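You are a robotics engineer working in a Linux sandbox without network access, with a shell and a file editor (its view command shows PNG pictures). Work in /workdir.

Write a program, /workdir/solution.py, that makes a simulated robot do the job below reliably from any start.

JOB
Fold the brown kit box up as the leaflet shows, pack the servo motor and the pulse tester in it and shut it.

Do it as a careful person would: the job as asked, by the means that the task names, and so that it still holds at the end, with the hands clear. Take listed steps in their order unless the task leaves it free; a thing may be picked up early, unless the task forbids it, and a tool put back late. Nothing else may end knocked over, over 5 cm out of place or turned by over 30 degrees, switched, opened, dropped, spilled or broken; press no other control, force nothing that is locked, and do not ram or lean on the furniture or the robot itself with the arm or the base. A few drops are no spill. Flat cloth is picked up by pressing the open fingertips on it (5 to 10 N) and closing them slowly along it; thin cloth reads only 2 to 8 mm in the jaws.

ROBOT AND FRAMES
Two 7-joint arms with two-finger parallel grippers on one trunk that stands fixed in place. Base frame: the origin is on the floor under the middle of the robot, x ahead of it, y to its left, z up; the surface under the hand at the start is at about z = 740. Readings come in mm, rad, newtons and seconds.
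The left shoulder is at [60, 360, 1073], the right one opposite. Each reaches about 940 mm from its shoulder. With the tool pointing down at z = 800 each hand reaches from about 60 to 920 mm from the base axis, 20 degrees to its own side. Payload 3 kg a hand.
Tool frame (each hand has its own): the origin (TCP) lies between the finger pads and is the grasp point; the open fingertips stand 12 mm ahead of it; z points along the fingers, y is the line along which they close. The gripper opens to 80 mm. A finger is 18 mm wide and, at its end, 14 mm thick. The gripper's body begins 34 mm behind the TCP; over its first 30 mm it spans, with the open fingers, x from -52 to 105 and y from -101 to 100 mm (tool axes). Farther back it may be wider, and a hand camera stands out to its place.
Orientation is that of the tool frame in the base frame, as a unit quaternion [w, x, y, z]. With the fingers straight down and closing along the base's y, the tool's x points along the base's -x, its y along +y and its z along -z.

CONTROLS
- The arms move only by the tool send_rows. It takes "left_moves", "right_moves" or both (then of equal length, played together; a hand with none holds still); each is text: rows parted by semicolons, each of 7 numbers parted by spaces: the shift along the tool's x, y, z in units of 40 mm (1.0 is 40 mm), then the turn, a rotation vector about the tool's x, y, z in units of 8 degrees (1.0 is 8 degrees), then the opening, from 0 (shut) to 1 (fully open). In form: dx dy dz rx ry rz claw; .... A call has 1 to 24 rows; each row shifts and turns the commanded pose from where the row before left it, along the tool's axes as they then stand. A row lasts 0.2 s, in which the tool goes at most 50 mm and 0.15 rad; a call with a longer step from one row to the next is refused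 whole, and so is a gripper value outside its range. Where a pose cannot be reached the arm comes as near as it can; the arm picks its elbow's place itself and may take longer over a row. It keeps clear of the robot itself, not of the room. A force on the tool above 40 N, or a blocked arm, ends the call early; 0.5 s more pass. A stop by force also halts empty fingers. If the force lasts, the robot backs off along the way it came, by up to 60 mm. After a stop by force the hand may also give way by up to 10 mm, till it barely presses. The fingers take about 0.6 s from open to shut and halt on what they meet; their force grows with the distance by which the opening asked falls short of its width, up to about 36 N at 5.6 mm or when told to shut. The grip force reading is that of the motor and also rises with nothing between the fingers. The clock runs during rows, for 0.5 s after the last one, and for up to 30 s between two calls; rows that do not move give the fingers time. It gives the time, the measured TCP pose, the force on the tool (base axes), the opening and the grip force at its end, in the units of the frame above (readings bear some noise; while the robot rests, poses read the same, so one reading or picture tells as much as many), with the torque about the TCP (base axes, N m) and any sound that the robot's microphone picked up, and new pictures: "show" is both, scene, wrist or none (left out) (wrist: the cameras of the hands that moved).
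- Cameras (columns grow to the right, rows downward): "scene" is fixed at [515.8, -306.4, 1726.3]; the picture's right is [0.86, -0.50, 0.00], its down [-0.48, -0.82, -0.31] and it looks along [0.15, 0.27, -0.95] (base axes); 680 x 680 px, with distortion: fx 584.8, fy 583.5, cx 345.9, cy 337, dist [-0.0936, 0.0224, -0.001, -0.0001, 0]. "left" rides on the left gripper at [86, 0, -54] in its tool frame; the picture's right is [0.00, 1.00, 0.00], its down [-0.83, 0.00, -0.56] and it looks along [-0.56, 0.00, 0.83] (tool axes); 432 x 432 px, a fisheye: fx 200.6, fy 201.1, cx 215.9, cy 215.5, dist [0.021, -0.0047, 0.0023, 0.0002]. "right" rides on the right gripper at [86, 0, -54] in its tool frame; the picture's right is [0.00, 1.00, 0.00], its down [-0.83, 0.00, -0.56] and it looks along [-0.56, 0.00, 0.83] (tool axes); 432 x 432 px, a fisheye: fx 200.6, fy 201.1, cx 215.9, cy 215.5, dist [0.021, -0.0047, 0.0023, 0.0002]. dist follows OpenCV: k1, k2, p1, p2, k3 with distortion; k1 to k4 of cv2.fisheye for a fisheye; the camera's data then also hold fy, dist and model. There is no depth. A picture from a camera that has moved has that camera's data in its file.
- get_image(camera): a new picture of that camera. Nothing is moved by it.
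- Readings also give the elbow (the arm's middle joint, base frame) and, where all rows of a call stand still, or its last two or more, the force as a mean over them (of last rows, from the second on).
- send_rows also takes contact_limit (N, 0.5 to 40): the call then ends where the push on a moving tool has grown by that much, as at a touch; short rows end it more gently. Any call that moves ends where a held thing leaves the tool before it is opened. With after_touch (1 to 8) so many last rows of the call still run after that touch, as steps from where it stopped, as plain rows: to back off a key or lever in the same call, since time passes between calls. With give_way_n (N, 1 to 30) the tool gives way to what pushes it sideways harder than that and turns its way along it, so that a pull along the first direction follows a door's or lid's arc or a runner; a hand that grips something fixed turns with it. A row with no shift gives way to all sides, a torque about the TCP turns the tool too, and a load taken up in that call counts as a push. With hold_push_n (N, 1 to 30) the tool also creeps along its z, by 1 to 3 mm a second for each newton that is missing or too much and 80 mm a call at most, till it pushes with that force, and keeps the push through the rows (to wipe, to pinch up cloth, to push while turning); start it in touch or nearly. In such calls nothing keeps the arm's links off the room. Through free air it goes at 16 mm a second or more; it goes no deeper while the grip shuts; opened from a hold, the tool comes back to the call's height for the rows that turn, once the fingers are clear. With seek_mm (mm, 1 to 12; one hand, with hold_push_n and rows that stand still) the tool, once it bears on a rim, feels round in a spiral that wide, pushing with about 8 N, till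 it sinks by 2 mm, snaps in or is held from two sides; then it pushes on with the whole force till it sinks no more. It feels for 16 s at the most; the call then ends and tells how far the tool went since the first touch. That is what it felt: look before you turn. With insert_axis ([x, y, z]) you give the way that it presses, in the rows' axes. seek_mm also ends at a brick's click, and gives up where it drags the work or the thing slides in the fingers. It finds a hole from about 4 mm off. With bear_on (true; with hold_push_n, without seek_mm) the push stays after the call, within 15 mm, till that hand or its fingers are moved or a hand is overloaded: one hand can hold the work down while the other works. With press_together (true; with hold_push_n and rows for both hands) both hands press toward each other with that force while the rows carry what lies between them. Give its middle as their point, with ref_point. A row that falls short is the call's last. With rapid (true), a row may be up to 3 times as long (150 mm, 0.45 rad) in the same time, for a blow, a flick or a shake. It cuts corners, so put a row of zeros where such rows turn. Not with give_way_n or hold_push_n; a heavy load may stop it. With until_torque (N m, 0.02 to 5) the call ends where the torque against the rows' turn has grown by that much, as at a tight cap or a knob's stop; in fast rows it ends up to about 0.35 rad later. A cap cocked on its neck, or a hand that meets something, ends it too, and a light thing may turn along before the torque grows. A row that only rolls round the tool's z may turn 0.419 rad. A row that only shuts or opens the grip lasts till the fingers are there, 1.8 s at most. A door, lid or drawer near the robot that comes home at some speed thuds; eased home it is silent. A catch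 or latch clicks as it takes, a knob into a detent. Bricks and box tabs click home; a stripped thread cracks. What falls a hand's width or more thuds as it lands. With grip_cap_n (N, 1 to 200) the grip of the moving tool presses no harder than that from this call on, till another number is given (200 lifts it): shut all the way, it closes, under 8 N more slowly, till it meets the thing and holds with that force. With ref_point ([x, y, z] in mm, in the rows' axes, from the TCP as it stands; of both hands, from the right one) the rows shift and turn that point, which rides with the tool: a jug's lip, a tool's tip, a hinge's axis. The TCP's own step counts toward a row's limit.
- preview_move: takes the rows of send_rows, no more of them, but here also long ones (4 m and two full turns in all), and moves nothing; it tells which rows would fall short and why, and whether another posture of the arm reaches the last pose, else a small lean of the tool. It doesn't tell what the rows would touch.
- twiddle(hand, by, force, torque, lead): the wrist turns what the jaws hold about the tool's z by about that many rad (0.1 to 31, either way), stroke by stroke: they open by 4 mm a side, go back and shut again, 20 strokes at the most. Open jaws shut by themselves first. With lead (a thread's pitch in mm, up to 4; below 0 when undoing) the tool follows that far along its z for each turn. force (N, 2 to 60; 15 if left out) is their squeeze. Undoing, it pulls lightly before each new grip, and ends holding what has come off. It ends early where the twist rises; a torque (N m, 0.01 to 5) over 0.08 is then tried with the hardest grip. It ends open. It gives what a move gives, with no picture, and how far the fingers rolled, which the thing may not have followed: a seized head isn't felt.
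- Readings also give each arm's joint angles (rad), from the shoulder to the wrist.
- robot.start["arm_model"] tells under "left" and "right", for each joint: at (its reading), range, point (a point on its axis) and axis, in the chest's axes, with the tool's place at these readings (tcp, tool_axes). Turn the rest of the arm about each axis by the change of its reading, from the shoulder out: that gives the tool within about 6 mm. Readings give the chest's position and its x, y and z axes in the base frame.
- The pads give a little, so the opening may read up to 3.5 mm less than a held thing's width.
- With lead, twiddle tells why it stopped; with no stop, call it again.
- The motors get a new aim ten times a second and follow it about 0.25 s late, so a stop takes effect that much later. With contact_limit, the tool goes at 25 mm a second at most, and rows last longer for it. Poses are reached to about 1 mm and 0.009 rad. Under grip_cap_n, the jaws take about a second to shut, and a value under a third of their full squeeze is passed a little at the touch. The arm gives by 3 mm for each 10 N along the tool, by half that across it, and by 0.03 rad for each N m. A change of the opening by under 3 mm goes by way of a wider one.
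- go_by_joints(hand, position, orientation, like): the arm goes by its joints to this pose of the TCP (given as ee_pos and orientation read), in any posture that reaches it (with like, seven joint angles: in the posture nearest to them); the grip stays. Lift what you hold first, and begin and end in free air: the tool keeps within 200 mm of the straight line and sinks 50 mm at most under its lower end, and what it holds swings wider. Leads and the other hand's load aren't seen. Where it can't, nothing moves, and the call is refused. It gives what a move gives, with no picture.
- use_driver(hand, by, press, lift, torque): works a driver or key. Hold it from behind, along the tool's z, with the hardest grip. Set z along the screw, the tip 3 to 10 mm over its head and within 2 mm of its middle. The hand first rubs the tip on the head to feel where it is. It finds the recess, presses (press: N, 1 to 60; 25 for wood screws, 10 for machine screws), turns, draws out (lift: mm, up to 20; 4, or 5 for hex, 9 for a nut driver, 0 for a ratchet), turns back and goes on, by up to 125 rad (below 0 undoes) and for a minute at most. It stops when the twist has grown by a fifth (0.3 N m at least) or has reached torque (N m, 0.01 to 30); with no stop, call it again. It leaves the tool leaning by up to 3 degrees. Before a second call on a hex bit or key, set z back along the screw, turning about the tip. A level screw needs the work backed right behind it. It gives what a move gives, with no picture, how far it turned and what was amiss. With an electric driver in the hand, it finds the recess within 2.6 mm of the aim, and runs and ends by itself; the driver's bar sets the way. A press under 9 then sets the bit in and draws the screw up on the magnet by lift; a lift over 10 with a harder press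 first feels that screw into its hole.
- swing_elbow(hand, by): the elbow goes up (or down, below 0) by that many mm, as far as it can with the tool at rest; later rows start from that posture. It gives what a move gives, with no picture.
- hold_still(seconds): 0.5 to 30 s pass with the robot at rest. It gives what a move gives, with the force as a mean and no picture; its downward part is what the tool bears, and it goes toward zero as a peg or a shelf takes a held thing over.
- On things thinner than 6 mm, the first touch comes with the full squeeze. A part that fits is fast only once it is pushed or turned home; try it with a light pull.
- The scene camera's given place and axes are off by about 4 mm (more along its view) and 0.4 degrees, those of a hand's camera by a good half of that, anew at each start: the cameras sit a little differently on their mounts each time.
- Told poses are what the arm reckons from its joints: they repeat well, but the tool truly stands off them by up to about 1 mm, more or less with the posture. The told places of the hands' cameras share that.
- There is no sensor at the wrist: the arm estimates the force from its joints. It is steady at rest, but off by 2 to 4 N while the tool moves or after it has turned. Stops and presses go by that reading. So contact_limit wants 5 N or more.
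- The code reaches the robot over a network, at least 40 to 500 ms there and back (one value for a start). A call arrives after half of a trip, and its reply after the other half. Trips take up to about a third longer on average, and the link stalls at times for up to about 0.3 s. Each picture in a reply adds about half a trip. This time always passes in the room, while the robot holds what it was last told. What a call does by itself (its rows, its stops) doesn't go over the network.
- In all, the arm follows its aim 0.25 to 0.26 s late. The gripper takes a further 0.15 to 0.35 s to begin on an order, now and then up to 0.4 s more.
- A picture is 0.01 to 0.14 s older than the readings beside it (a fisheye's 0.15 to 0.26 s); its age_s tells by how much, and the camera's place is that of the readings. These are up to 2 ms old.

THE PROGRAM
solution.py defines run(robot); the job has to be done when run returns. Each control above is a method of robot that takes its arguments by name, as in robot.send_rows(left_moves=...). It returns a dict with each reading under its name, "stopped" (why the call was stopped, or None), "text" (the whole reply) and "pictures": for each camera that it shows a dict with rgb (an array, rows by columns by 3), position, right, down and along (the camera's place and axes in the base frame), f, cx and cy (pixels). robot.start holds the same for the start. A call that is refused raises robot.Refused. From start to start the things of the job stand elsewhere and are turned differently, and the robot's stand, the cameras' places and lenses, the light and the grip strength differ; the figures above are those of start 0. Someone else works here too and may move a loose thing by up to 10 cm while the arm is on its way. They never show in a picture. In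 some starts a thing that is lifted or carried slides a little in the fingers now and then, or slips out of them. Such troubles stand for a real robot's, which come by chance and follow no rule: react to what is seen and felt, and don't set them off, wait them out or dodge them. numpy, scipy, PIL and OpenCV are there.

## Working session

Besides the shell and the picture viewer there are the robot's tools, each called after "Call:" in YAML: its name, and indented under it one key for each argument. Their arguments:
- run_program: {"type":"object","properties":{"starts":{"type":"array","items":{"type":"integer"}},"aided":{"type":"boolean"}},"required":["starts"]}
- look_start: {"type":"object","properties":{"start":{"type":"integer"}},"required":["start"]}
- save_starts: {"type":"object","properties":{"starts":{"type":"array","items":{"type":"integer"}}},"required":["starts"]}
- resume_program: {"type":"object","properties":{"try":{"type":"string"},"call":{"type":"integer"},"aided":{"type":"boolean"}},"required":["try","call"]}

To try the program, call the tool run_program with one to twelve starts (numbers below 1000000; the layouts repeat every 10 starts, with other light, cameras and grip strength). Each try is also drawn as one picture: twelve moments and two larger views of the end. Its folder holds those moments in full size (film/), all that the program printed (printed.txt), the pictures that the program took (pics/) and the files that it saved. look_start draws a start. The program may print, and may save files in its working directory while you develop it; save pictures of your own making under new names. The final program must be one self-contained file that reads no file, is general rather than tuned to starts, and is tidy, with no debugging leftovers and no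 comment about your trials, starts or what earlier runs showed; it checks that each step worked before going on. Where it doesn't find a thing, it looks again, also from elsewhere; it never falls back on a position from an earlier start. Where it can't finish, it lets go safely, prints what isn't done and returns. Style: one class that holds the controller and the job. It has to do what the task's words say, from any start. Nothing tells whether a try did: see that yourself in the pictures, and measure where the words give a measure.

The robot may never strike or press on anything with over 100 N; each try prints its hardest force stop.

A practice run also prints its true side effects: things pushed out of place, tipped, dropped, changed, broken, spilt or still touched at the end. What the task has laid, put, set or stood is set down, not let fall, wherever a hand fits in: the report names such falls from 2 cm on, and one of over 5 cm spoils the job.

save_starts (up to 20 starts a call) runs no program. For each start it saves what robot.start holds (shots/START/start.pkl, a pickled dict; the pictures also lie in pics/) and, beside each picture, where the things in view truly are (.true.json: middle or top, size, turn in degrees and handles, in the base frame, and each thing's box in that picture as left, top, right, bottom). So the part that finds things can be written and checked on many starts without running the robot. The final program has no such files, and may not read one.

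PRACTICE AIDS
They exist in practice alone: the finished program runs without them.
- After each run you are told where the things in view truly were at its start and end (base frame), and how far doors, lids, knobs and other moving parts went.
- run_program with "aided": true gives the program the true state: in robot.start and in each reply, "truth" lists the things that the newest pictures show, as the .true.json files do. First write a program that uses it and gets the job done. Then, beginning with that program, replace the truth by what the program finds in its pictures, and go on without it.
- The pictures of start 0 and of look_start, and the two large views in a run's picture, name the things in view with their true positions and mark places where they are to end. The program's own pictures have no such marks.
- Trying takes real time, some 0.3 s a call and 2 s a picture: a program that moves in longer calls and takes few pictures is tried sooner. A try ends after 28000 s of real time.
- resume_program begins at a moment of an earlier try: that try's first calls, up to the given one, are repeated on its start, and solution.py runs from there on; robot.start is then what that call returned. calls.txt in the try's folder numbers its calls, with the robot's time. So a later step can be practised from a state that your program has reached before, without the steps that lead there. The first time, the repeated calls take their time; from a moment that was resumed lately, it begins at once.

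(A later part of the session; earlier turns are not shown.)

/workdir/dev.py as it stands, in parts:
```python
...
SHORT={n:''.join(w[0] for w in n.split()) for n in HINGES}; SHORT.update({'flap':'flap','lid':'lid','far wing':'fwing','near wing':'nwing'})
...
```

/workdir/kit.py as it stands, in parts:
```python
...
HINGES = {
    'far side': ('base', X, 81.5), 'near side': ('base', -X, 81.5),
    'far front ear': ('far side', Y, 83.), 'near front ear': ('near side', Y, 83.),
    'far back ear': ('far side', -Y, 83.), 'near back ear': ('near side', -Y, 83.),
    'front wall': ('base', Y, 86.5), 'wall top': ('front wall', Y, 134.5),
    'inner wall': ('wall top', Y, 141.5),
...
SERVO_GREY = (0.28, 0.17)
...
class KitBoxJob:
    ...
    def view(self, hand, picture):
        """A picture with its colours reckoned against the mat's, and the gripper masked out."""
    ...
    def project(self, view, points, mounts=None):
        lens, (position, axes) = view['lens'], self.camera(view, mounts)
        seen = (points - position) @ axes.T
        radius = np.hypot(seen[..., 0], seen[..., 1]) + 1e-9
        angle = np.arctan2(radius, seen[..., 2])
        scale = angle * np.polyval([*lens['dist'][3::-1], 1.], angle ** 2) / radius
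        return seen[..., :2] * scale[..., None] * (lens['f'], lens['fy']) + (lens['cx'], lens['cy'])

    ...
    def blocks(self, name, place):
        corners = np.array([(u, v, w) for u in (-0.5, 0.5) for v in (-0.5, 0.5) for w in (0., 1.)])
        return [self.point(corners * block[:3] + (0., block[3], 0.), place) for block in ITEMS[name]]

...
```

```bash
cd /workdir; ls runs | tail -4; cat runs/033*/log.txt | cut -c1-220
```

```text
033_start0
033_start4
033_start5
033_start7
  [1 t=2] survey>fly l[ 619.8  129.8 1012.3] F[ 0.8 -1.1 -0.5] o80 r[ 619.9 -260.1 1011.9] F[ 0.4 -1.5  0.7] o80 
  [2 t=4] survey>snap l[ 619.5  130.  1012.4] F[ 1.5 -0.8 -0.6] o80 r[ 619.5 -259.9 1012.1] F[0.4 0.1 0.2] o80 
EDGE [536.    0.    0.1] BOX [ 676.6 -114.4   -2.5] [ 680. -113.   -3.]
=== step 1 at call 2: fold the far side
  [3 t=8] survey>fly l[ 619.5  129.9 1012.4] F[ 1.6 -0.4 -0.3] o80 r[ 619.5 -259.9 1012.1] F[0.5 0.4 0.1] o80 
  [4 t=10] survey>snap l[ 619.5  129.9 1012.4] F[ 1.6 -0.7  0. ] o80 r[ 619.5 -259.9 1012.1] F[0.2 0.3 0.3] o80 
ITEM servo motor True [674.3 138.6 101. ] truth [675. 140. 103.] tilt 0
ITEM pulse tester True [878.7 115.3  20. ] truth [ 881.  118. -160.] tilt 0
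== bring the box to the edge
== set the servo motor aside
== set the pulse tester aside
  [5 t=15] hover>fly l[695.5  88.  821.5] F[ 1.5  4.3 -0.4] o80 r[ 672.1 -468.4  820.9] F[ 3.3 -2.2  0.9] o80 
  [6 t=17] hover>lower_elbows l[695.6  89.1 821.7] F[ 1.4  3.1 -0.7] o80 
  [7 t=20] hover>lower_elbows r[ 671.2 -468.3  821.8] F[ 2.7 -1.9 -0.6] o80 
  [8 t=21] hover>snap l[695.1  88.2 821.9] F[ 0.6  2.4 -1.3] o80 r[ 671.3 -468.2  821.6] F[ 2.8 -1.8  0.3] o80 
LOOK share 0.50 err [-1.3 -0.1  0.6] missing set()
BOX [ 678.7 -113.1   -2.4]  cpu 0.2
  [9 t=24] shift_box>slide_blank l[679.   90.6 821.8] F[1.9 3.3 0.9] o0 r[ 656.7 -465.4  821.4] F[ 3.3 -1.3 -0.5] o0 
  [10 t=25] shift_box>slide_blank l[679.   89.9 776.8] F[ 1.7  3.4 -0.4] o0 r[ 656.3 -465.9  776. ] F[ 2.8 -1.6 -0.4] o0 
  [11 t=28] shift_box>slide_blank l[679.1  89.7 752.6] F[-0.5 -0.7  1.1] o0 stopped in row 6 (left hand): the force on the tool changed by as much as was asked; the commanded pose now lies on the row's line, as far along
  [12 t=29] shift_box>slide_blank l[679.1  91.4 753.6] F[-0.9 -0.5 -0.1] o0 
  [13 t=31] shift_box>slide_blank r[ 656.3 -466.6  752.3] F[-0.2  0.2  1.2] o0 stopped in row 6 (right hand): the force on the tool changed by as much as was asked; the commanded pose now lies on the row's line, as far a
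  [14 t=32] shift_box>slide_blank r[ 656.4 -466.6  752.3] F[0.  0.3 0.5] o0 
  [15 t=34] shift_box>slide_blank l[679.4  83.6 753. ] F[ 0.   4.6 -0.1] o0 r[ 656.1 -458.7  752.8] F[-0.6 -4.6  1.2] o0 
  [16 t=37] shift_box>slide_blank l[569.2  71.1 752.7] F[ 0.3  4.  -0.7] o0 r[ 569.6 -471.6  753. ] F[ 1.2 -3.6 -0.7] o0 
  [17 t=39] shift_box>slide_blank l[569.3  77.9 754. ] F[-1.2 -0.3 -0.9] o0 r[ 569.6 -478.7  753. ] F[-0.6  0.4 -0.4] o0 
  [18 t=41] fly>rise l[569.   78.1 902.2] F[ 0.9 -0.9 -0.5] o0 r[ 569.5 -479.4  902.8] F[ 0.7  1.  -0.6] o0 
  [19 t=43] hover>fly l[586.7 -49.5 902. ] F[-1.3 -0.2  0. ] o80 r[ 586.6 -330.3  902.8] F[ 0.7 -1.2 -0.4] o80 
  [20 t=44] hover>lower_elbows r[ 587.4 -331.   902.1] F[-0.1 -0.3 -1.3] o80 
  [21 t=46] hover>snap l[586.8 -50.1 901.9] F[-0.5  0.1 -1.2] o80 r[ 587.3 -330.6  902.3] F[-0.9  0.4 -1.7] o80 
LOOK share 0.73 err [-0.4 -0.2 -0.1] missing set()
BOX [ 577.6 -125.2   -0.1]  cpu 0.2
  [22 t=49] fold_far>approach l[549.4 -67.3 807. ] F[-0.2  0.6 -0.8] o80 r[ 675.4 -182.9  823.1] F[0.3 0.5 0.2] o80 
  [23 t=51] fold_far>approach l[549.4 -67.1 760.6] F[-0.3 -0.1  0.8] o80 r[ 675.9 -183.3  777.6] F[0.2 1.  0.6] o80 
  [24 t=53] fold_side>fold_far l[547.  -66.8 756.8] F[ 2.  -1.2  5.6] o80 r[ 675.2 -183.2  768.2] F[-1.3  0.8  1.7] o80 
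  [25 t=55] fold_side>fold_far r[ 660.3 -182.8  772.3] F[-0.9  1.1  0.3] o80 
  [26 t=57] fold_side>fold_far l[548.8 -67.1 756.7] F[-3.4  2.2 20.4] o79 r[ 655.1 -184.   782.4] F[-0.3  0.5 -7.5] o80 
  [27 t=58] fold_far>bear l[549.1 -67.  756.5] F[-1.8  1.1 21.9] o79 
  [28 t=64] fold_far>crease r[ 594.  -182.8  790. ] F[ 0.8 -0.8 13.4] o79 
  [29 t=67] fold_far>crease r[ 634.  -184.   802.5] F[-0.1  0.6 -0.1] o80 
  [30 t=69] fly>rise l[547.7 -63.8 902.1] F[-0.4  0.  -0.9] o80 r[ 634.2 -183.5  902.5] F[-0.8  0.2 -1.2] o80 
  [31 t=72] hover>fly l[587.7 -50.1 902. ] F[-1.4 -1.  -0.4] o80 r[ 586.7 -330.7  901.8] F[ 0.6  0.6 -0.8] o80 
  [32 t=73] hover>snap l[587.7 -49.7 901.9] F[-1.  -0.3  0.4] o80 r[ 587.  -330.7  902.2] F[ 0.5  0.5 -0.8] o80 
LOOK share 0.81 err [-0.8  0.2 -0.4] missing set()
BOX [ 575.2 -125.8   -1.4] fs=80 ffe=-10 fbe=-10 cpu 0.2
=== step 2 at call 32: fold the near side
  [33 t=78] press>approach l[582.6 -28.6 806.2] F[-0.5  0.3  0. ] o80 
  [34 t=80] press>approach l[583. -28. 761.] F[0.5 1.3 0.2] o80 
  [35 t=81] fold_side>press l[582.  -27.9 755.3] F[-3.1  2.5  8.3] o80 
  [36 t=83] press>bear l[582.  -27.9 755.1] F[-1.6  4.7 20.4] o80 
  [37 t=86] fold_near>approach r[ 472.8 -185.8  797.5] F[-0.4 -1.   1.6] o80 
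  [38 t=88] fold_near>approach r[ 473.5 -185.7  752. ] F[ 0.2  1.  -0.6] o80 
  [39 t=93] fold_near>crease r[ 554.3 -187.9  789.5] F[-4.9 -1.4 13.5] o80 
  [40 t=97] fold_near>crease r[ 512.3 -187.   804. ] F[-0.7  0.2 -0.7] o80 
  [41 t=100] fly>rise l[579.7 -26.3 902.7] F[ 1.1  2.2 -0.6] o80 r[ 511.8 -187.7  902.1] F[ 0.5  1.7 -0.8] o80 
  [42 t=104] hover>fly l[587.  -50.7 902.5] F[ 0.2  0.2 -0.5] o80 r[ 579.5 -332.   902. ] F[ 0.3  0.7 -0.2] o80 
  [43 t=105] hover>snap l[587.  -50.5 902.4] F[ 0.8  0.1 -0.6] o80 r[ 579.6 -331.9  902.1] F[0.7 0.9 0.4] o80 
LOOK share 0.81 err [-1.2 -0.1  0. ] missing set()
BOX [ 575.8 -126.1   -1. ] fs=80 ns=80 ffe=-10 nfe=-11 fbe=-10 nbe=-11 cpu 0.2
  [1 t=2] survey>fly l[ 619.6  129.8 1012.3] F[ 0.5 -0.3  0.7] o80 r[ 620.2 -259.7 1012.2] F[ 1.  -1.3  0.5] o80 
  [2 t=3] survey>snap l[ 619.6  129.8 1012.1] F[ 0.2 -1.2 -0.4] o80 r[ 620.2 -259.7 1012.2] F[0.9 0.7 0.3] o80 
EDGE [537.3   0.   -0.2] BOX [ 747.4 -249.4    2.9] [ 750. -248.    3.]
=== step 1 at call 2: fold the far side
  [3 t=8] survey>fly l[ 619.6  129.8 1012.1] F[ 0.4 -1.  -0.6] o80 r[ 620.2 -259.7 1012.2] F[-0.7  1.   0.3] o80 
  [4 t=9] survey>snap l[ 619.6  129.8 1012.1] F[ 0.  -0.8 -0.9] o80 r[ 620.2 -259.7 1012.2] F[-0.5  1.   0.7] o80 
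ITEM servo motor True [618.9  95.4 309. ] truth [620.  98. -50.] tilt 0
ITEM pulse tester True [769.3  -2.7  80. ] truth [769.   0. -99.] tilt 0
== bring the box to the edge
== set the servo motor aside
  [5 t=13] park>fly r[ 480.1 -395.7 1012.1] F[0.3 3.7 1.1] o80 
  [6 t=16] look_closely>fly l[596.6 122.6 857.3] F[-1.5  0.2 -0.5] o80 
  [7 t=17] look_closely>snap l[596.5 122.7 857.4] F[-1.  -0.4 -0.1] o80 
ITEM servo motor True [618.2  95.6 315. ] truth [620.  98. -50.] tilt 0
  [8 t=19] set_aside>pick_up l[618.2  95.7 857. ] F[-1.4  0.7 -1.1] o66 
  [9 t=20] pick_up>take_hold l[618.4  95.  788.3] F[-1.7  0.8 -1.6] o66 
  [10 t=22] pick_up>take_hold l[618.3  95.7 759.3] F[-0.1  0.7  0.8] o66 
  [11 t=24] take_hold>grip l[618.3  95.7 759.4] F[-1.1  0.2  0.7] o0 
While trying to set the servo motor aside: the servo motor is not between the fingers
  [12 t=26] let_go>grip l[618.3  95.7 759.4] F[-0.4  0.2  0.9] o16 
  [13 t=28] let_go>rise l[617.7  95.7 902.1] F[-0.4  0.5 -0.7] o16 
  [14 t=32] survey>fly l[ 619.7  130.3 1012.8] F[ 1.2 -0.9  0.6] o80 r[ 620.1 -259.3 1011.8] F[0.7 1.1 1.4] o80 
  [15 t=33] survey>snap l[ 619.7  130.3 1012.6] F[ 2.2 -0.9  0.3] o80 r[ 620.2 -259.6 1012. ] F[0.3 1.4 1.1] o80 
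ITEM servo motor True [586.5  29.5 312. ] truth [587.  33. -47.] tilt 0
  [16 t=37] park>fly r[ 480.2 -396.3 1012. ] F[1.1 3.3 1.9] o80 
  [17 t=40] look_closely>fly l[562.7  55.1 857.7] F[-0.2  0.4  1.9] o80 
  [18 t=41] look_closely>snap l[562.5  55.5 857.7] F[-0.1  1.2  1.7] o80 
ITEM servo motor True [580.9  26.2 135. ] truth [587.  33. -47.] tilt 0 OVERRIDE
  [19 t=42] set_aside>pick_up l[586.3  33.9 858.1] F[-0.9  0.7  0.5] o66 
  [20 t=43] pick_up>take_hold l[587.2  33.  788.4] F[-1.9  1.1  0.4] o66 
  [21 t=45] pick_up>take_hold l[587.   33.2 759.8] F[0.5 0.8 0.3] o66 
  [22 t=47] take_hold>grip l[586.8  33.1 759.7] F[0.1 1.1 0.1] o41 
  [23 t=49] set_aside>set_down l[648.2 130.6 782.1] F[ 1.2 -0.1  0.5] o41 
  [24 t=51] set_aside>set_down l[648.4 130.1 759.6] F[-0.8  0.5 -1. ] o41 stopped in row 5 (left hand): the force on the tool changed by as much as was asked; the commanded pose now lies on the row's line, as far along a
  [25 t=53] release>grip l[648.4 130.1 759.6] F[ 0.   0.1 -0.5] o57 
  [26 t=55] fly>rise l[648.3 130.1 902.4] F[-0.4 -0.5 -1.4] o57 
  [27 t=58] survey>fly l[ 620.1  130.5 1011.9] F[ 0.4 -1.1 -2.7] o80 r[ 619.6 -259.6 1012.2] F[1.1 1.4 1.2] o80 
  [28 t=60] survey>snap l[ 620.1  130.4 1011.9] F[ 0.9 -0.7 -1.9] o80 r[ 619.5 -259.7 1012.1] F[0.4 1.9 0.1] o80 
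ITEM servo motor True [648.6 128.5 315. ] truth [649. 131. -47.] tilt 0
== set the pulse tester aside
  [29 t=64] park>fly r[ 479.8 -396.1 1011.9] F[0.6 4.  0.7] o80 
  [30 t=68] look_closely>fly l[768.8  35.4 857.5] F[-1.5  1.6  0.4] o80 
  [31 t=69] look_closely>snap l[768.3  35.3 856.9] F[-2.5  2.3 -0.9] o80 
ITEM pulse tester True [766.3  -1.3  81. ] truth [769.   0. -99.] tilt 0
  [32 t=70] fly>rise l[768.7  35.  901.3] F[-1.3  1.  -1.6] o80 
  [33 t=74] draw_near>fly l[705.2  27.  851. ] F[-0.6  3.1 -1. ] o80 
  [34 t=76] draw_near>take_hold l[758.4   0.5 790.7] F[-1.   2.  -0.5] o80 
  [35 t=77] draw_near>take_hold l[758.7   0.  761.3] F[-0.2  0.4 -0.2] o80 
  [36 t=80] take_hold>grip l[758.7   0.  761.4] F[-0.5  0.5 -0.4] o64 
  [37 t=81] pick_up>draw_near l[728.2  15.  763.1] F[0.  1.2 0.4] o64 
  [38 t=84] release>grip l[727.1  16.2 761.7] F[0.  1.3 0.6] o80 
  [39 t=85] draw_near>grip l[727.3  16.2 761.9] F[0.3 0.9 1.2] o80 
  [40 t=87] fly>rise l[727.3  17.6 901.1] F[ 0.1 -0.2 -0.3] o80 
  [41 t=91] look_closely>fly l[741.   49.7 855.9] F[1.4 0.1 2. ] o80 
  [42 t=92] look_closely>snap l[740.8  49.8 856.3] F[1.4 0.  1.1] o80 
ITEM pulse tester True [735.   12.3  81. ] truth [738.  14. -99.] tilt 0
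  [43 t=93] set_aside>pick_up l[735.1  12.1 856.2] F[1.4 0.7 0.9] o66 
  [44 t=94] pick_up>take_hold l[735.3  12.5 786.8] F[0.8 0.2 0.4] o66 
  [45 t=96] pick_up>take_hold l[734.4  12.3 758.1] F[-0.5  1.2  0.3] o66 
  [46 t=99] take_hold>grip l[734.4  12.5 758.1] F[0.5 1.1 1.4] o39 
  [47 t=100] set_aside>set_down l[761.3  54.3 781.5] F[ 0.3 -0.8  1.2] o39 
  [48 t=102] set_aside>set_down l[761.4  54.2 758.2] F[-0.6  1.2  0.6] o39 stopped in row 5 (left hand): the force on the tool changed by as much as was asked; the commanded pose now lies on the row's line, as far along 
  [49 t=104] release>grip l[761.4  54.2 758.2] F[-0.5  1.2  0.6] o55 
  [50 t=106] fly>rise l[761.2  54.1 901.8] F[-1.1  0.5  0.5] o55 
  [51 t=110] survey>fly l[ 619.   130.7 1011.3] F[ 0.6 -0.7 -0.4] o80 r[ 619.7 -259.7 1011.7] F[-0.4  1.  -0.5] o80 
  [52 t=111] survey>snap l[ 619.1  130.5 1011.2] F[ 0.5 -1.2  0. ] o80 r[ 619.6 -259.9 1011.8] F[-0.1  0.9 -0.6] o80 
ITEM pulse tester True [763.   54.3  82. ] truth [762.  56. -99.] tilt 0
  [53 t=116] hover>fly l[731.6 -36.9 822.6] F[-2.2 -0.1  1.7] o80 r[ 775.4 -602.4  822.5] F[-0.5  3.9  1.8] o80 
  [54 t=117] hover>snap l[731.4 -36.8 822. ] F[-0.6  0.8  0.9] o80 r[ 774.7 -602.6  821.2] F[1.  3.9 1.3] o80 
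LOOK share 0.57 err [-0.4 -1.8  0.1] missing set()
BOX [ 749.6 -249.8    3.1]  cpu 0.2
  [55 t=119] shift_box>slide_blank l[729.7 -43.  821.9] F[ 0.4  1.7 -0.2] o0 r[ 760.4 -604.   821.6] F[-0.7  4.3 -0.6] o0 
  [56 t=120] shift_box>slide_blank l[730.9 -42.8 777.5] F[-0.8  0.1  1.5] o0 r[ 760.5 -604.1  776.4] F[1.3 4.6 1.2] o0 
  [57 t=122] shift_box>slide_blank l[730.1 -43.  752. ] F[1.1 2.2 2.4] o0 stopped in row 6 (left hand): the force on the tool changed by as much as was asked; the commanded pose now lies on the row's line, as far along a
  [58 t=122] shift_box>slide_blank l[730.2 -42.8 753.1] F[0.7 1.1 2.1] o0 
  [59 t=125] shift_box>slide_blank r[ 760.6 -603.7  752. ] F[-1.3 -1.1 -0.4] o0 stopped in row 6 (right hand): the force on the tool changed by as much as was asked; the commanded pose now lies on the row's line, as far 
  [60 t=125] shift_box>slide_blank r[ 760.6 -603.8  752. ] F[-2.  -1.3 -0.9] o0 
  [61 t=127] shift_box>slide_blank l[731.4 -50.  752.1] F[1.2 6.9 2.2] o0 r[ 760.6 -592.2  752.8] F[ 0.7 -5.1  0.1] o0 
  [62 t=132] shift_box>slide_blank l[571.   70.9 752.1] F[0.3 5.6 3.1] o0 r[ 568.7 -471.9  752.1] F[-0.7 -6.8 -0.6] o0 
  [63 t=133] shift_box>slide_blank l[569.8  77.7 752.9] F[0.9 1.3 1.7] o0 r[ 568.9 -478.4  752.5] F[ 0.3 -0.9 -0.7] o0 
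  [64 t=134] fly>rise l[570.1  77.8 901.2] F[1.2 1.7 1. ] o0 r[ 568.2 -478.4  901.2] F[ 0.   0.8 -0.4] o0 
  [65 t=136] hover>fly l[587.4 -50.2 902. ] F[1.5 1.9 2.1] o80 r[ 587.6 -329.8  901.5] F[-0.9  0.2  0.6] o80 
  [66 t=138] hover>lower_elbows l[587.6 -50.3 901.9] F[0.6 2.1 1.9] o80 
  [67 t=141] hover>lower_elbows r[ 587.5 -330.1  901.2] F[-1.   0.2  0. ] o80 
  [68 t=142] hover>snap l[587.6 -50.3 901.9] F[-0.1  1.1  2.1] o80 r[ 587.6 -329.8  901.7] F[-1.7 -1.  -1.4] o80 
LOOK share 0.72 err [-0.6 -0.8 -0.4] missing set()
BOX [ 578.4 -125.8   -0.4]  cpu 0.2
  [69 t=145] fold_far>approach l[550.9 -67.4 805.5] F[1.7 1.  0.2] o80 r[ 677.6 -184.3  820.7] F[ 0.  -0.7  1.2] o80 
  [70 t=147] fold_far>approach l[550.2 -67.7 760.1] F[0.8 2.5 1.1] o80 r[ 677.5 -184.   775.5] F[-1.3 -0.9  0.9] o80 
  [71 t=149] fold_side>fold_far l[548.  -67.5 756.8] F[ 1.  -1.   7.8] o80 r[ 677.7 -184.1  767.8] F[-2.6 -2.3  3.9] o79 
  [72 t=150] fold_side>fold_far r[ 663.3 -184.2  770.2] F[-0.5 -0.4 -1.2] o80 
  [73 t=151] fold_side>fold_far l[549.9 -67.4 756.4] F[-1.5  3.7 20.9] o80 r[ 657.  -183.7  780.9] F[-0.1 -1.5 -6.2] o80 
  [74 t=157] fold_far>crease r[ 596.6 -182.9  788.6] F[ 1.1 -2.  15.6] o79 
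  [75 t=160] fold_far>crease r[ 636.3 -184.2  801. ] F[ 0.4 -1.6 -0.8] o80 
  [76 t=162] fly>rise l[549.3 -65.4 902.1] F[1.8 1.1 0.8] o80 r[ 636.3 -184.   901.2] F[-1.5 -0.2 -0.4] o80 
  [77 t=164] hover>fly l[588.8 -50.3 902.1] F[-1.2  0.9  1.4] o80 r[ 587.  -331.3  901.2] F[-0.8 -1.1 -0.4] o80 
  [78 t=165] hover>snap l[588.6 -50.6 902.2] F[0.6 0.8 1.2] o80 r[ 587.3 -330.9  901. ] F[ 0.5 -0.2 -1.8] o80 
LOOK share 0.80 err [ 0.2 -1.2 -0.5] missing set()
BOX [ 576.2 -126.2   -1.5] fs=80 ffe=-10 fbe=-10 cpu 0.2
=== step 2 at call 78: fold the near side
  [79 t=169] press>approach l[583.9 -28.6 805.5] F[2.  1.  2.1] o80 
  [80 t=171] press>approach l[584.1 -28.8 760.1] F[0.7 2.8 1.4] o80 
  [81 t=172] fold_side>press l[583.3 -28.8 755.4] F[-2.4  4.  11.3] o80 
  [82 t=173] press>bear l[583.3 -28.8 755.3] F[ 1.1  3.4 18.1] o80 
  [83 t=174] press>bear l[583.3 -28.8 755.3] F[-0.2  4.8 22.5] o80 
  [84 t=176] fold_near>approach r[ 475.4 -184.6  795.9] F[-0.5 -2.3 -1.3] o80 
  [85 t=178] fold_near>approach r[ 475.8 -185.5  750.6] F[-1.3 -0.4 -1. ] o80 
  [86 t=183] fold_near>crease r[ 555.2 -187.2  787.4] F[-11.8  -4.8  13.6] o80 
  [87 t=187] fold_near>crease r[ 514.8 -185.9  802.4] F[-0.3 -0.7 -0.8] o80 
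  [88 t=188] fly>rise l[581.2 -27.1 902.5] F[-1.1  2.6  0.7] o80 r[ 514.  -186.1  900.8] F[-1.2 -1.3 -0.9] o80 
  [89 t=192] hover>fly l[588.5 -50.9 901.5] F[0.2 1.6 1.7] o80 r[ 580.5 -331.1  901. ] F[-0.6 -1.2 -0.8] o80 
  [90 t=193] hover>snap l[588.6 -50.7 901.5] F[0.8 1.5 1.1] o80 r[ 580.5 -331.   901. ] F[-0.9 -1.5  0.2] o80 
LOOK share 0.82 err [ 0.2 -1.1 -0.1] missing set()
BOX [ 577.2 -126.1   -1.1] fs=80 ns=81 ffe=-10 nfe=-15 fbe=-10 nbe=-15 cpu 0.2
  [1 t=2] survey>fly l[ 620.6  130.3 1011.8] F[-1.8 -0.1  0.8] o80 r[ 620.6 -260.3 1012.1] F[-0.6  0.   0.1] o80 
  [2 t=3] survey>snap l[ 620.6  130.5 1011.9] F[-1.6 -0.4  0.5] o80 r[ 620.3 -260.1 1012.3] F[-1.  -0.3  0.2] o80 
EDGE [588.1   0.    0.1] BOX [ 708.1 -165.3    5.8] [ 709. -165.    6.]
=== step 1 at call 2: fold the far side
  [3 t=8] survey>fly l[ 620.6  130.5 1011.8] F[-1.1  0.1  0.5] o80 r[ 620.3 -260.  1012.2] F[-1.3 -0.1 -0.4] o80 
  [4 t=10] survey>snap l[ 620.6  130.5 1011.8] F[-1.2  0.2  0.4] o80 r[ 620.3 -260.  1012.2] F[-1.4  0.  -0.4] o80 
ITEM servo motor True [803.8 136.6 343. ] truth [801. 134.  85.] tilt 0
ITEM pulse tester True [709.8 129.7  36. ] truth [ 710.  130. -145.] tilt 0
== bring the box to the edge
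== set the pulse tester aside
  [5 t=14] park>fly r[ 479.6 -395.9 1012.6] F[-1.2  4.7  7.3] o80 
  [6 t=20] look_closely>fly l[738.  151.2 857.8] F[ 1.8  2.8 -3. ] o80 
  [7 t=22] look_closely>snap l[737.8 151.2 857.4] F[ 3.2  2.7 -4. ] o80 
ITEM pulse tester True [707.5 130.3  36. ] truth [ 710.  130. -145.] tilt 0
  [8 t=24] set_aside>pick_up l[707.2 130.7 857. ] F[ 4.1  4.4 -3.5] o66 
  [9 t=25] pick_up>take_hold l[707.1 130.9 787.2] F[ 2.3  4.6 -3.4] o66 
  [10 t=27] pick_up>take_hold l[707.2 130.6 758.6] F[-1.6 -1.  -0.8] o66 
  [11 t=30] take_hold>grip l[707.1 130.2 758.9] F[-1.3 -0.8 -1. ] o40 
  [12 t=32] set_aside>set_down l[707.9 182.6 782.6] F[-1.2 -1.2 -0.8] o40 
  [13 t=34] set_aside>set_down l[707.7 182.4 759.2] F[-1.5  0.2  2.5] o40 
  [14 t=36] release>grip l[707.7 182.3 757.8] F[-0.3  0.2  0.8] o56 
  [15 t=38] fly>rise l[707.8 182.4 902.1] F[-0.2  0.3 -0.3] o56 
  [16 t=43] survey>fly l[ 619.6  130.4 1011.8] F[-3.3 -3.8  3.7] o80 r[ 620.3 -259.8 1011.5] F[ 0.  -2.   0.5] o80 
  [17 t=45] survey>snap l[ 619.7  130.3 1011.8] F[-3.8 -3.7  3.8] o80 r[ 620.3 -259.9 1011.7] F[ 0.3 -1.6  0.9] o80 
ITEM pulse tester True [710.5 182.4  35. ] truth [ 710.  183. -144.] tilt 0
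== set the servo motor aside
  [18 t=50] hover>fly l[697.7  37.6 821.5] F[-0.5 -0.6  0.2] o80 r[ 753.6 -516.   821.2] F[1.5 5.3 6.2] o80 
  [19 t=51] hover>snap l[697.5  37.8 821.5] F[-0.3 -0.6  0.3] o80 r[ 753.5 -516.   821.7] F[1.8 5.5 6.8] o80 
LOOK share 0.49 err [-0.3 -0.5 -0.2] missing set()
BOX [ 708.7 -165.5    5.8]  cpu 0.2
  [20 t=54] shift_box>slide_blank l[679.8  36.1 820.9] F[-0.5 -1.1  1.9] o0 r[ 736.3 -517.7  821.6] F[0.7 4.9 7.1] o0 
  [21 t=55] shift_box>slide_blank l[680.   36.3 776.4] F[-2.  -1.7  0.5] o0 r[ 735.9 -517.7  776.5] F[1.6 5.2 6.6] o0 
  [22 t=58] shift_box>slide_blank l[680.   36.  752.1] F[-0.4  1.1  1.3] o0 stopped in row 6 (left hand): the force on the tool changed by as much as was asked; the commanded pose now lies on the row's line, as far along
  [23 t=59] shift_box>slide_blank l[680.2  36.  753.1] F[-0.6  0.3  0.9] o0 
  [24 t=61] shift_box>slide_blank r[ 736.1 -517.6  753.2] F[-2.6  0.4  1.8] o0 stopped in row 6 (right hand): the force on the tool changed by as much as was asked; the commanded pose now lies on the row's line, as far a
  [25 t=62] shift_box>slide_blank r[ 737.2 -519.3  753.6] F[-1.2  0.9 -1.5] o0 
  [26 t=64] shift_box>slide_blank l[682.   28.1 752.9] F[ 0.7  7.  -0.5] o0 r[ 736.3 -512.1  754.2] F[-0.6 -4.5 -0.3] o0 
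  [27 t=67] shift_box>slide_blank l[621.7  70.7 752.4] F[1.9 3.6 0.1] o0 r[ 622.6 -472.4  754.2] F[-0.3 -3.1  0. ] o0 
  [28 t=68] shift_box>slide_blank l[621.4  78.2 753. ] F[ 0.3 -0.3  0.8] o0 r[ 622.7 -479.2  753.9] F[ 0.4 -0.5 -1.5] o0 
  [29 t=70] fly>rise l[621.3  79.  901.2] F[ 0.8  1.3 -1.3] o0 r[ 622.1 -480.3  901.4] F[ 0.7  0.3 -1.6] o0 
  [30 t=72] hover>fly l[639.7 -50.  901.8] F[ 1.5  1.9 -1.2] o80 r[ 640.3 -331.4  902.4] F[ 1.3 -1.1 -1.1] o80 
  [31 t=75] hover>lower_elbows l[639.4 -49.5 902.1] F[ 1.7  0.8 -0.6] o80 
  [32 t=78] hover>lower_elbows r[ 640.3 -331.3  902.7] F[ 0.  -2.  -1.2] o80 
  [33 t=79] hover>snap l[639.1 -49.8 902.1] F[1.8 1.3 0.5] o80 r[ 640.3 -331.2  902.7] F[ 0.3 -0.7 -0.2] o80 
LOOK share 0.72 err [-0.7  0.7  0.1] missing set()
BOX [ 629.3 -125.3    0.1]  cpu 0.2
  [34 t=82] fold_far>approach l[601.  -67.7 806.5] F[1.8 2.4 1.6] o80 r[ 728.1 -184.3  823. ] F[ 0.7 -0.7 -1.7] o80 
  [35 t=84] fold_far>approach l[601.5 -67.3 760.9] F[1.  0.5 0.8] o80 r[ 728.1 -183.6  777.5] F[-0.1 -0.1 -1.3] o80 
  [36 t=86] fold_side>fold_far l[599.  -67.4 756.5] F[ 2.3 -0.3  6.5] o80 r[ 728.3 -184.1  768.8] F[-0.9 -0.1  1.5] o80 
  [37 t=88] fold_side>fold_far r[ 714.2 -184.4  772.3] F[-0.1 -1.5 -1.3] o80 
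  [38 t=89] fold_side>fold_far l[601.1 -67.7 756.1] F[-3.3  2.9 19. ] o80 r[ 707.9 -184.3  782.6] F[-0.6 -1.  -7.3] o80 
  [39 t=90] fold_far>bear l[601.1 -67.9 755.4] F[-1.8  3.4 21.4] o80 
  [40 t=96] fold_far>crease r[ 647.2 -183.7  790.7] F[ 1.5 -1.7 11.2] o80 
  [41 t=99] fold_far>crease r[ 687.  -184.2  803. ] F[-1.  -0.1 -2.3] o80 
  [42 t=102] fly>rise l[598.6 -65.3 901.9] F[ 0.7  1.  -0.6] o80 r[ 687.2 -184.9  902.8] F[ 0.  -0.2 -2.1] o80 
  [43 t=104] hover>fly l[639.4 -50.6 901.9] F[0.7 0.6 0.6] o80 r[ 640.5 -332.2  902.5] F[0.3 1.  0.6] o80 
  [44 t=107] hover>snap l[639.3 -50.6 901.9] F[0.7 1.4 0.6] o80 r[ 640.7 -332.   901.5] F[-0.2  0.8  0.4] o80 
LOOK share 0.77 err [-0.4  0.1 -0.2] missing set()
BOX [ 626.6 -125.9   -1.2] fs=80 ffe=-8 fbe=-8 cpu 0.2
=== step 2 at call 44: fold the near side
  [45 t=111] press>approach l[634.1 -29.6 806.6] F[ 2.1  4.6 -0.7] o80 
  [46 t=113] press>approach l[634.1 -29.5 761. ] F[2.2 3.3 0.5] o80 
  [47 t=115] fold_side>press l[633.1 -29.2 754.9] F[1.9 2.1 7.2] o80 
  [48 t=116] press>bear l[633.1 -29.1 754.8] F[ 1.2  1.6 17.9] o80 
  [49 t=118] press>bear l[633.1 -29.1 754.7] F[ 2.3  2.5 21.5] o80 
  [50 t=120] fold_near>approach r[ 525.3 -187.   797.2] F[ 0.  -0.2  0.9] o80 
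  [51 t=122] fold_near>approach r[ 525.6 -186.8  751.8] F[-0.2 -0.2 -0.6] o80 
  [52 t=128] fold_near>crease r[ 606.6 -188.4  789.7] F[-5.2 -3.1 11.8] o80 
  [53 t=132] fold_near>crease r[ 564.7 -188.   804.2] F[ 0.3 -0.1 -0.8] o80 
  [54 t=134] fly>rise l[630.8 -27.6 902.4] F[ 2.9  2.6 -2.3] o80 r[ 564.1 -188.6  902.5] F[-0.6  0.1 -2.5] o80 
  [55 t=138] hover>fly l[638.1 -52.3 903. ] F[1.1 3.5 0.2] o80 r[ 632.1 -332.9  902.3] F[ 1.   0.5 -0.5] o80 
  [56 t=140] hover>snap l[638.2 -52.  902.8] F[1.4 3.5 1. ] o80 r[ 632.2 -332.9  902.4] F[ 0.5  0.6 -0.6] o80 
LOOK share 0.76 err [-0.1  0.2  0.4] missing set()
BOX [ 627.9 -125.8   -0.6] fs=80 ns=80 ffe=-8 nfe=-10 fbe=-8 nbe=-10 cpu 0.2
  [1 t=3] survey>fly l[ 620.1  129.8 1012.1] F[-0.1  1.   0.2] o80 r[ 620.6 -260.  1011.5] F[0.2 0.5 0.1] o80 
  [2 t=4] survey>snap l[ 619.7  130.2 1011.9] F[-0.2  0.8  0.2] o80 r[ 620.4 -259.5 1011.5] F[ 0.4  0.3 -0.4] o80 
EDGE [537.7   0.   -0.1] BOX [710.    0.3  16.1] [712.   0.  16.]
=== step 1 at call 2: fold the far side
  [3 t=9] survey>fly l[ 619.7  130.2 1011.9] F[-0.1  0.8  0.7] o80 r[ 620.5 -259.6 1011.5] F[ 0.7  0.4 -0.2] o80 
  [4 t=10] survey>snap l[ 619.7  130.2 1011.9] F[0.  0.9 0.5] o80 r[ 620.5 -259.6 1011.5] F[ 0.5  0.5 -0.3] o80 
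ITEM servo motor True [733.2 221.2   0. ] truth [734. 214. 170.] tilt 0
ITEM pulse tester True [827.7 303.4 113. ] truth [828. 304. 115.] tilt 0
== bring the box to the edge
== set the servo motor aside
  [5 t=15] park>fly r[ 480.3 -395.8 1011.9] F[1.3 3.9 0.1] o80 
  [6 t=18] look_closely>fly l[697.5 221.1 856.7] F[-0.6  0.5  0.5] o80 
  [7 t=20] look_closely>snap l[697.5 220.9 856.7] F[-0.6  0.4  0.3] o80 
ITEM servo motor True [734.8 220.6 353. ] truth [734. 214. 170.] tilt 0 OVERRIDE
  [8 t=22] set_aside>pick_up l[733.1 213.7 857. ] F[ 0.   0.6 -0.2] o66 
  [9 t=23] pick_up>take_hold l[734.  213.8 787.3] F[0.6 0.3 1.2] o66 
  [10 t=25] pick_up>take_hold l[733.6 213.7 758.5] F[-0.5  0.2  0.4] o66 
  [11 t=28] take_hold>grip l[733.5 213.9 758.4] F[-0.3  0.5  0.4] o41 
  [12 t=30] set_aside>set_down l[743.1 256.  782.1] F[-1.   0.2 -1.4] o41 
  [13 t=32] set_aside>set_down l[743.3 255.9 758.6] F[-1.5 -0.9  1.9] o41 stopped in row 5 (left hand): the force on the tool changed by as much as was asked; the commanded pose now lies on the row's line, as far along a
  [14 t=34] release>grip l[743.3 255.9 758.6] F[-1.6 -1.   1.9] o57 
  [15 t=36] fly>rise l[742.7 256.3 901.7] F[-0.9  0.5 -0.2] o57 
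  [16 t=40] survey>fly l[ 619.5  130.7 1011.7] F[-0.8  0.  -0.8] o80 r[ 620.3 -259.7 1012.3] F[ 0.  -0.5 -0.6] o80 
  [17 t=42] survey>snap l[ 619.5  130.8 1011.6] F[-0.9  0.1 -0.3] o80 r[ 620.3 -260.  1012.5] F[-0.3 -0.4 -0.2] o80 
ITEM servo motor True [744.8 263.7  15. ] truth [743. 255. 170.] tilt 0
== set the pulse tester aside
  [18 t=49] hover>fly l[662.9 199.  862.1] F[-1.4  0.9  0.5] o80 r[ 818.  -338.1  862.1] F[ 1.5  2.2 -1.7] o80 
  [19 t=50] hover>fly l[663.4 198.5 822.1] F[-0.5  1.4  0.3] o80 r[ 817.9 -337.2  822.5] F[ 0.3  3.1 -0.8] o80 
  [20 t=52] hover>lower_elbows l[663.5 199.4 822.3] F[0.7 1.5 0.3] o80 
  [21 t=54] hover>snap l[663.2 199.  822. ] F[0.7 1.  0.6] o80 r[ 817.9 -337.6  822.4] F[ 0.3  2.7 -1.2] o80 
LOOK share 0.48 err [-2.4 -1.9  0. ] missing set()
BOX [709.6  -1.9  16. ]  cpu 0.2
  [22 t=56] shift_box>slide_blank l[645.  191.8 821.8] F[-0.4  1.3  0.5] o0 r[ 799.9 -345.1  822.6] F[ 0.3  4.5 -0.9] o0 
  [23 t=58] shift_box>slide_blank l[645.2 191.4 776.4] F[0.3 1.4 1.1] o0 r[ 799.8 -344.5  777.9] F[ 0.2  3.  -1. ] o0 
  [24 t=60] shift_box>slide_blank l[645.4 191.4 751.1] F[-0.7 -1.7  1.7] o0 stopped in row 6 (left hand): the force on the tool changed by as much as was asked; the commanded pose now lies on the row's line, as far along
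  [25 t=61] shift_box>slide_blank l[645.5 191.8 752.1] F[-0.3 -1.7  0.6] o0 
  [26 t=64] shift_box>slide_blank r[ 799.9 -344.6  752.3] F[ 0.  -0.1  1. ] o8 stops so far: 1, the hardest at 40 N | stopped in row 6 (right hand): the force on the tool passed its limit at 40 N (the readings are from a
  [27 t=65] shift_box>slide_blank r[ 799.8 -344.6  753.3] F[0.5 0.7 0.8] o0 stops so far: 1, the hardest at 40 N
  [28 t=67] shift_box>slide_blank l[648.3 184.5 751.7] F[-1.8  2.8  1.3] o0 r[ 797.1 -338.   753.2] F[ 0.5 -4.2  0.9] o0 stops so far: 1, the hardest at 40 N
  [29 t=72] shift_box>slide_blank l[571.9  72.2 751.6] F[-0.7  5.2  0.2] o0 r[ 571.2 -470.8  753.6] F[ 0.3 -3.9 -0.2] o0 stops so far: 1, the hardest at 40 N
  [30 t=74] shift_box>slide_blank l[571.4  71.5 751.2] F[-1.1  6.2  1.6] o0 r[ 570.  -471.4  753. ] F[ 1.  -4.1  0.7] o0 stops so far: 1, the hardest at 40 N
  [31 t=75] shift_box>slide_blank l[571.   78.4 752. ] F[-1.7  0.2  0. ] o0 r[ 570.1 -478.6  753.3] F[-0.1  2.3  1.6] o0 stops so far: 1, the hardest at 40 N
  [32 t=77] fly>rise l[570.9  78.7 901.8] F[-0.7 -0.1 -0.1] o0 r[ 570.2 -478.4  901.8] F[ 0.8 -0.3 -0.2] o0 stops so far: 1, the hardest at 40 N
  [33 t=80] hover>fly l[588.9 -50.2 901.9] F[-1.5  0.3  0. ] o80 r[ 588.1 -329.8  902.1] F[ 0.3 -0.5  2.3] o80 stops so far: 1, the hardest at 40 N
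  [34 t=83] hover>lower_elbows r[ 587.9 -330.2  902. ] F[-0.7 -1.   0.3] o80 stops so far: 1, the hardest at 40 N
  [35 t=84] hover>snap l[589.  -49.9 902. ] F[-1.5 -0.4  1.1] o80 r[ 587.7 -329.7  902. ] F[-0.6  0.1  1. ] o80 stops so far: 1, the hardest at 40 N
LOOK share 0.72 err [-2.6 -0.5  0.1] missing set()
BOX [ 579.4 -125.5    0.1]  cpu 0.2
  [36 t=88] fold_far>approach l[551.1 -67.9 805.9] F[-1.3  0.  -0.3] o80 r[ 677.2 -183.   821.2] F[0.9 0.1 1.4] o80 stops so far: 1, the hardest at 40 N
  [37 t=90] fold_far>approach l[551.3 -67.6 761. ] F[-2.1  1.1  1. ] o80 r[ 677.3 -183.3  776.6] F[-1.   0.6  2.2] o80 stops so far: 1, the hardest at 40 N
  [38 t=92] fold_side>fold_far l[548.5 -67.1 755.6] F[-0.9 -1.1  5.2] o80 r[ 677.6 -183.2  768. ] F[-2.3 -0.5  6. ] o79 stops so far: 1, the hardest at 40 N
  [39 t=93] fold_side>fold_far r[ 663.2 -183.2  771.4] F[1.8 0.9 1. ] o80 stops so far: 1, the hardest at 40 N
  [40 t=95] fold_side>fold_far l[549.7 -67.8 756.2] F[-3.6  1.2 17.6] o80 r[ 657.  -184.   781.1] F[ 3.2 -0.4 -5.8] o80 stops so far: 1, the hardest at 40 N
  [41 t=97] fold_far>bear l[550.2 -67.9 754.9] F[-4.1  1.2 21.9] o80 stops so far: 1, the hardest at 40 N
  [42 t=102] fold_far>crease r[ 596.9 -183.   789.1] F[ 5.  -0.4 17.2] o80 stops so far: 1, the hardest at 40 N
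  [43 t=106] fold_far>crease r[ 636.2 -183.9  801.7] F[-0.8  0.9  1. ] o80 stops so far: 1, the hardest at 40 N
  [44 t=108] fly>rise l[548.5 -64.6 901.8] F[-1.  -0.1 -0.6] o80 r[ 637.  -183.3  901.5] F[0.  0.5 0.5] o80 stops so far: 1, the hardest at 40 N
  [45 t=110] hover>fly l[589.2 -50.2 901.5] F[-1.3 -0.5 -0.8] o80 r[ 589.4 -331.4  901.4] F[-1.  -0.6  1. ] o80 stops so far: 1, the hardest at 40 N
  [46 t=112] hover>snap l[588.8 -50.5 901.7] F[-1.6 -0.8 -0.4] o80 r[ 589.9 -330.5  901.6] F[-1.2 -1.7  1.2] o80 stops so far: 1, the hardest at 40 N
LOOK share 0.82 err [-2.5  0.1 -0.4] missing set()
BOX [ 576.5 -125.9   -1.4] fs=81 ffe=-12 fbe=-12 cpu 0.2
=== step 2 at call 46: fold the near side
  [47 t=117] press>approach l[583.7 -28.3 805.7] F[-0.6  0.  -0.6] o80 stops so far: 1, the hardest at 40 N
  [48 t=119] press>approach l[584.1 -28.5 761.2] F[-0.3  0.9 -0.6] o80 stops so far: 1, the hardest at 40 N
  [49 t=120] fold_side>press l[583.3 -28.  754. ] F[-1.6  2.2  6.1] o80 stops so far: 1, the hardest at 40 N
  [50 t=122] press>bear l[583.3 -28.  753.8] F[ 0.9  1.  17.5] o80 stops so far: 1, the hardest at 40 N
  [51 t=123] press>bear l[583.2 -28.  753.8] F[-0.4  2.3 21.7] o80 stops so far: 1, the hardest at 40 N
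  [52 t=126] fold_near>approach r[ 474.1 -185.8  796.2] F[-0.3 -1.9  1.5] o80 stops so far: 1, the hardest at 40 N
  [53 t=128] fold_near>approach r[ 474.7 -186.4  750.9] F[-0.2 -1.2  2.5] o80 stops so far: 1, the hardest at 40 N
  [54 t=133] fold_near>crease r[ 555.5 -187.7  788.8] F[-5.5 -4.7 15.3] o80 stops so far: 1, the hardest at 40 N
  [55 t=137] fold_near>crease r[ 513.3 -186.6  803.4] F[-0.1 -1.5 -0.5] o80 stops so far: 1, the hardest at 40 N
  [56 t=140] fly>rise l[581.2 -26.6 901.7] F[-0.4  1.2 -0.2] o80 r[ 513.8 -187.3  901.6] F[-1.1 -2.5  0.1] o80 stops so far: 1, the hardest at 40 N
  [57 t=144] hover>fly l[587.9 -51.5 902.2] F[-1.1 -1.2  1.2] o80 r[ 581.6 -331.3  902.3] F[0.4 1.2 0.5] o80 stops so far: 1, the hardest at 40 N
  [58 t=145] hover>snap l[588.  -51.3 902.2] F[-1.2 -1.4  0.8] o80 r[ 581.7 -331.4  902.3] F[0.5 1.1 0.1] o80 stops so far: 1, the hardest at 40 N
LOOK share 0.81 err [-1.8 -0.1  0.1] missing set()
BOX [ 577.2 -126.1   -0.9] fs=81 ns=80 ffe=-12 nfe=-10 fbe=-12 nbe=-10 cpu 0.1
```

```bash
cd /workdir; grep -a "passed its limit" runs/033_start7/log.txt | cut -c1-420; ls runs/033_start7 | tr '\n' ' '; cat > off.py <<'EOF'
import pickle,glob,sys,time,numpy as np,cv2
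from kit import *
from dev import SHORT
class R: pass
def load(f,cls=KitBoxJob):
    d=pickle.load(open(f,'rb')); r=R(); r.start=load.start; j=cls(r); j.__dict__.update(d['state'])
    j.views=[j.view(h,p) for h,p in d['pictures'].items()]
    return j,d
load.start=pickle.load(open('/workdir/shots/0/start.pkl','rb'))
def tbox(d): b=d['T']['box']; return np.array(b['centre'][:2]+[b['yaw']%360-180])
def tfolds(d): return {n:d['T'][n]['now'] if n in d['T'] else 0. for n in HINGES}
def titem(d,n): t=d['T'][n]; return np.array(t['centre'][:2]+[t['yaw']],float)
def sheet(tiles,cols,name='s'):
    tiles=list(tiles)
    while len(tiles)%cols: tiles.append(np.zeros_like(tiles[0]))
    cv2.imwrite(f'/workdir/v/{name}.png',np.vstack([np.hstack(tiles[i:i+cols]) for i in range(0,len(tiles),cols)]))
EOF
cat > ti1.py <<'EOF'
from off import *
tiles=[]
for f in sorted(glob.glob('runs/033*/item_*_s.pkl')):
    j,d=load(f)
    if len(j.views)>1: continue
    v=j.views[0]; t=titem(d,'servo motor'); c=j.project(v,np.array([*t[:2],750.])); x,y=np.round(c).astype(int)
    crop=lambda a:cv2.resize(a[y-55:y+55,x-55:x+55],(330,330),interpolation=cv2.INTER_CUBIC)
    a=crop(np.clip(v['lens']['rgb'][...,::-1].astype(float)*1.8,0,255).astype(np.uint8))
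    for b in j.blocks('servo motor',t):
        for p in j.project(v,b): cv2.circle(a,tuple(np.round((p-(x-55,y-55)+.5)*3).astype(int)),2,(0,255,255),-1)
    grey=(0.17-np.hypot(v['red']-SERVO_GREY[0],v['blue']-SERVO_GREY[1]))/0.06
    score=np.clip(np.minimum(grey,(1.3-v['light'])/0.2),-1,1)
    g=lambda m,lo,hi:crop(cv2.cvtColor(np.uint8(np.clip((m-lo)/(hi-lo),0,1)*255),cv2.COLOR_GRAY2BGR))
    tiles+=[a,g(score,-1,1),g(v['red'],-.1,.6),g(v['blue'],-.2,.5)]
sheet(tiles,4)
EOF
python3 ti1.py
```

```text
  [26 t=64] shift_box>slide_blank r[ 799.9 -344.6  752.3] F[ 0.  -0.1  1. ] o8 stops so far: 1, the hardest at 40 N | stopped in row 6 (right hand): the force on the tool passed its limit at 40 N (the readings are from after the stop); the commanded pose is now the measured one
box_0021_x.pkl box_0035_x.pkl box_0046_x.pkl box_0058_x.pkl calls.txt film film.png item_0004_p.pkl item_0004_s.pkl item_0007_s.pkl item_0017_s.pkl log.txt pics printed.txt solution.py top_01.pkl top_02.pkl 
```

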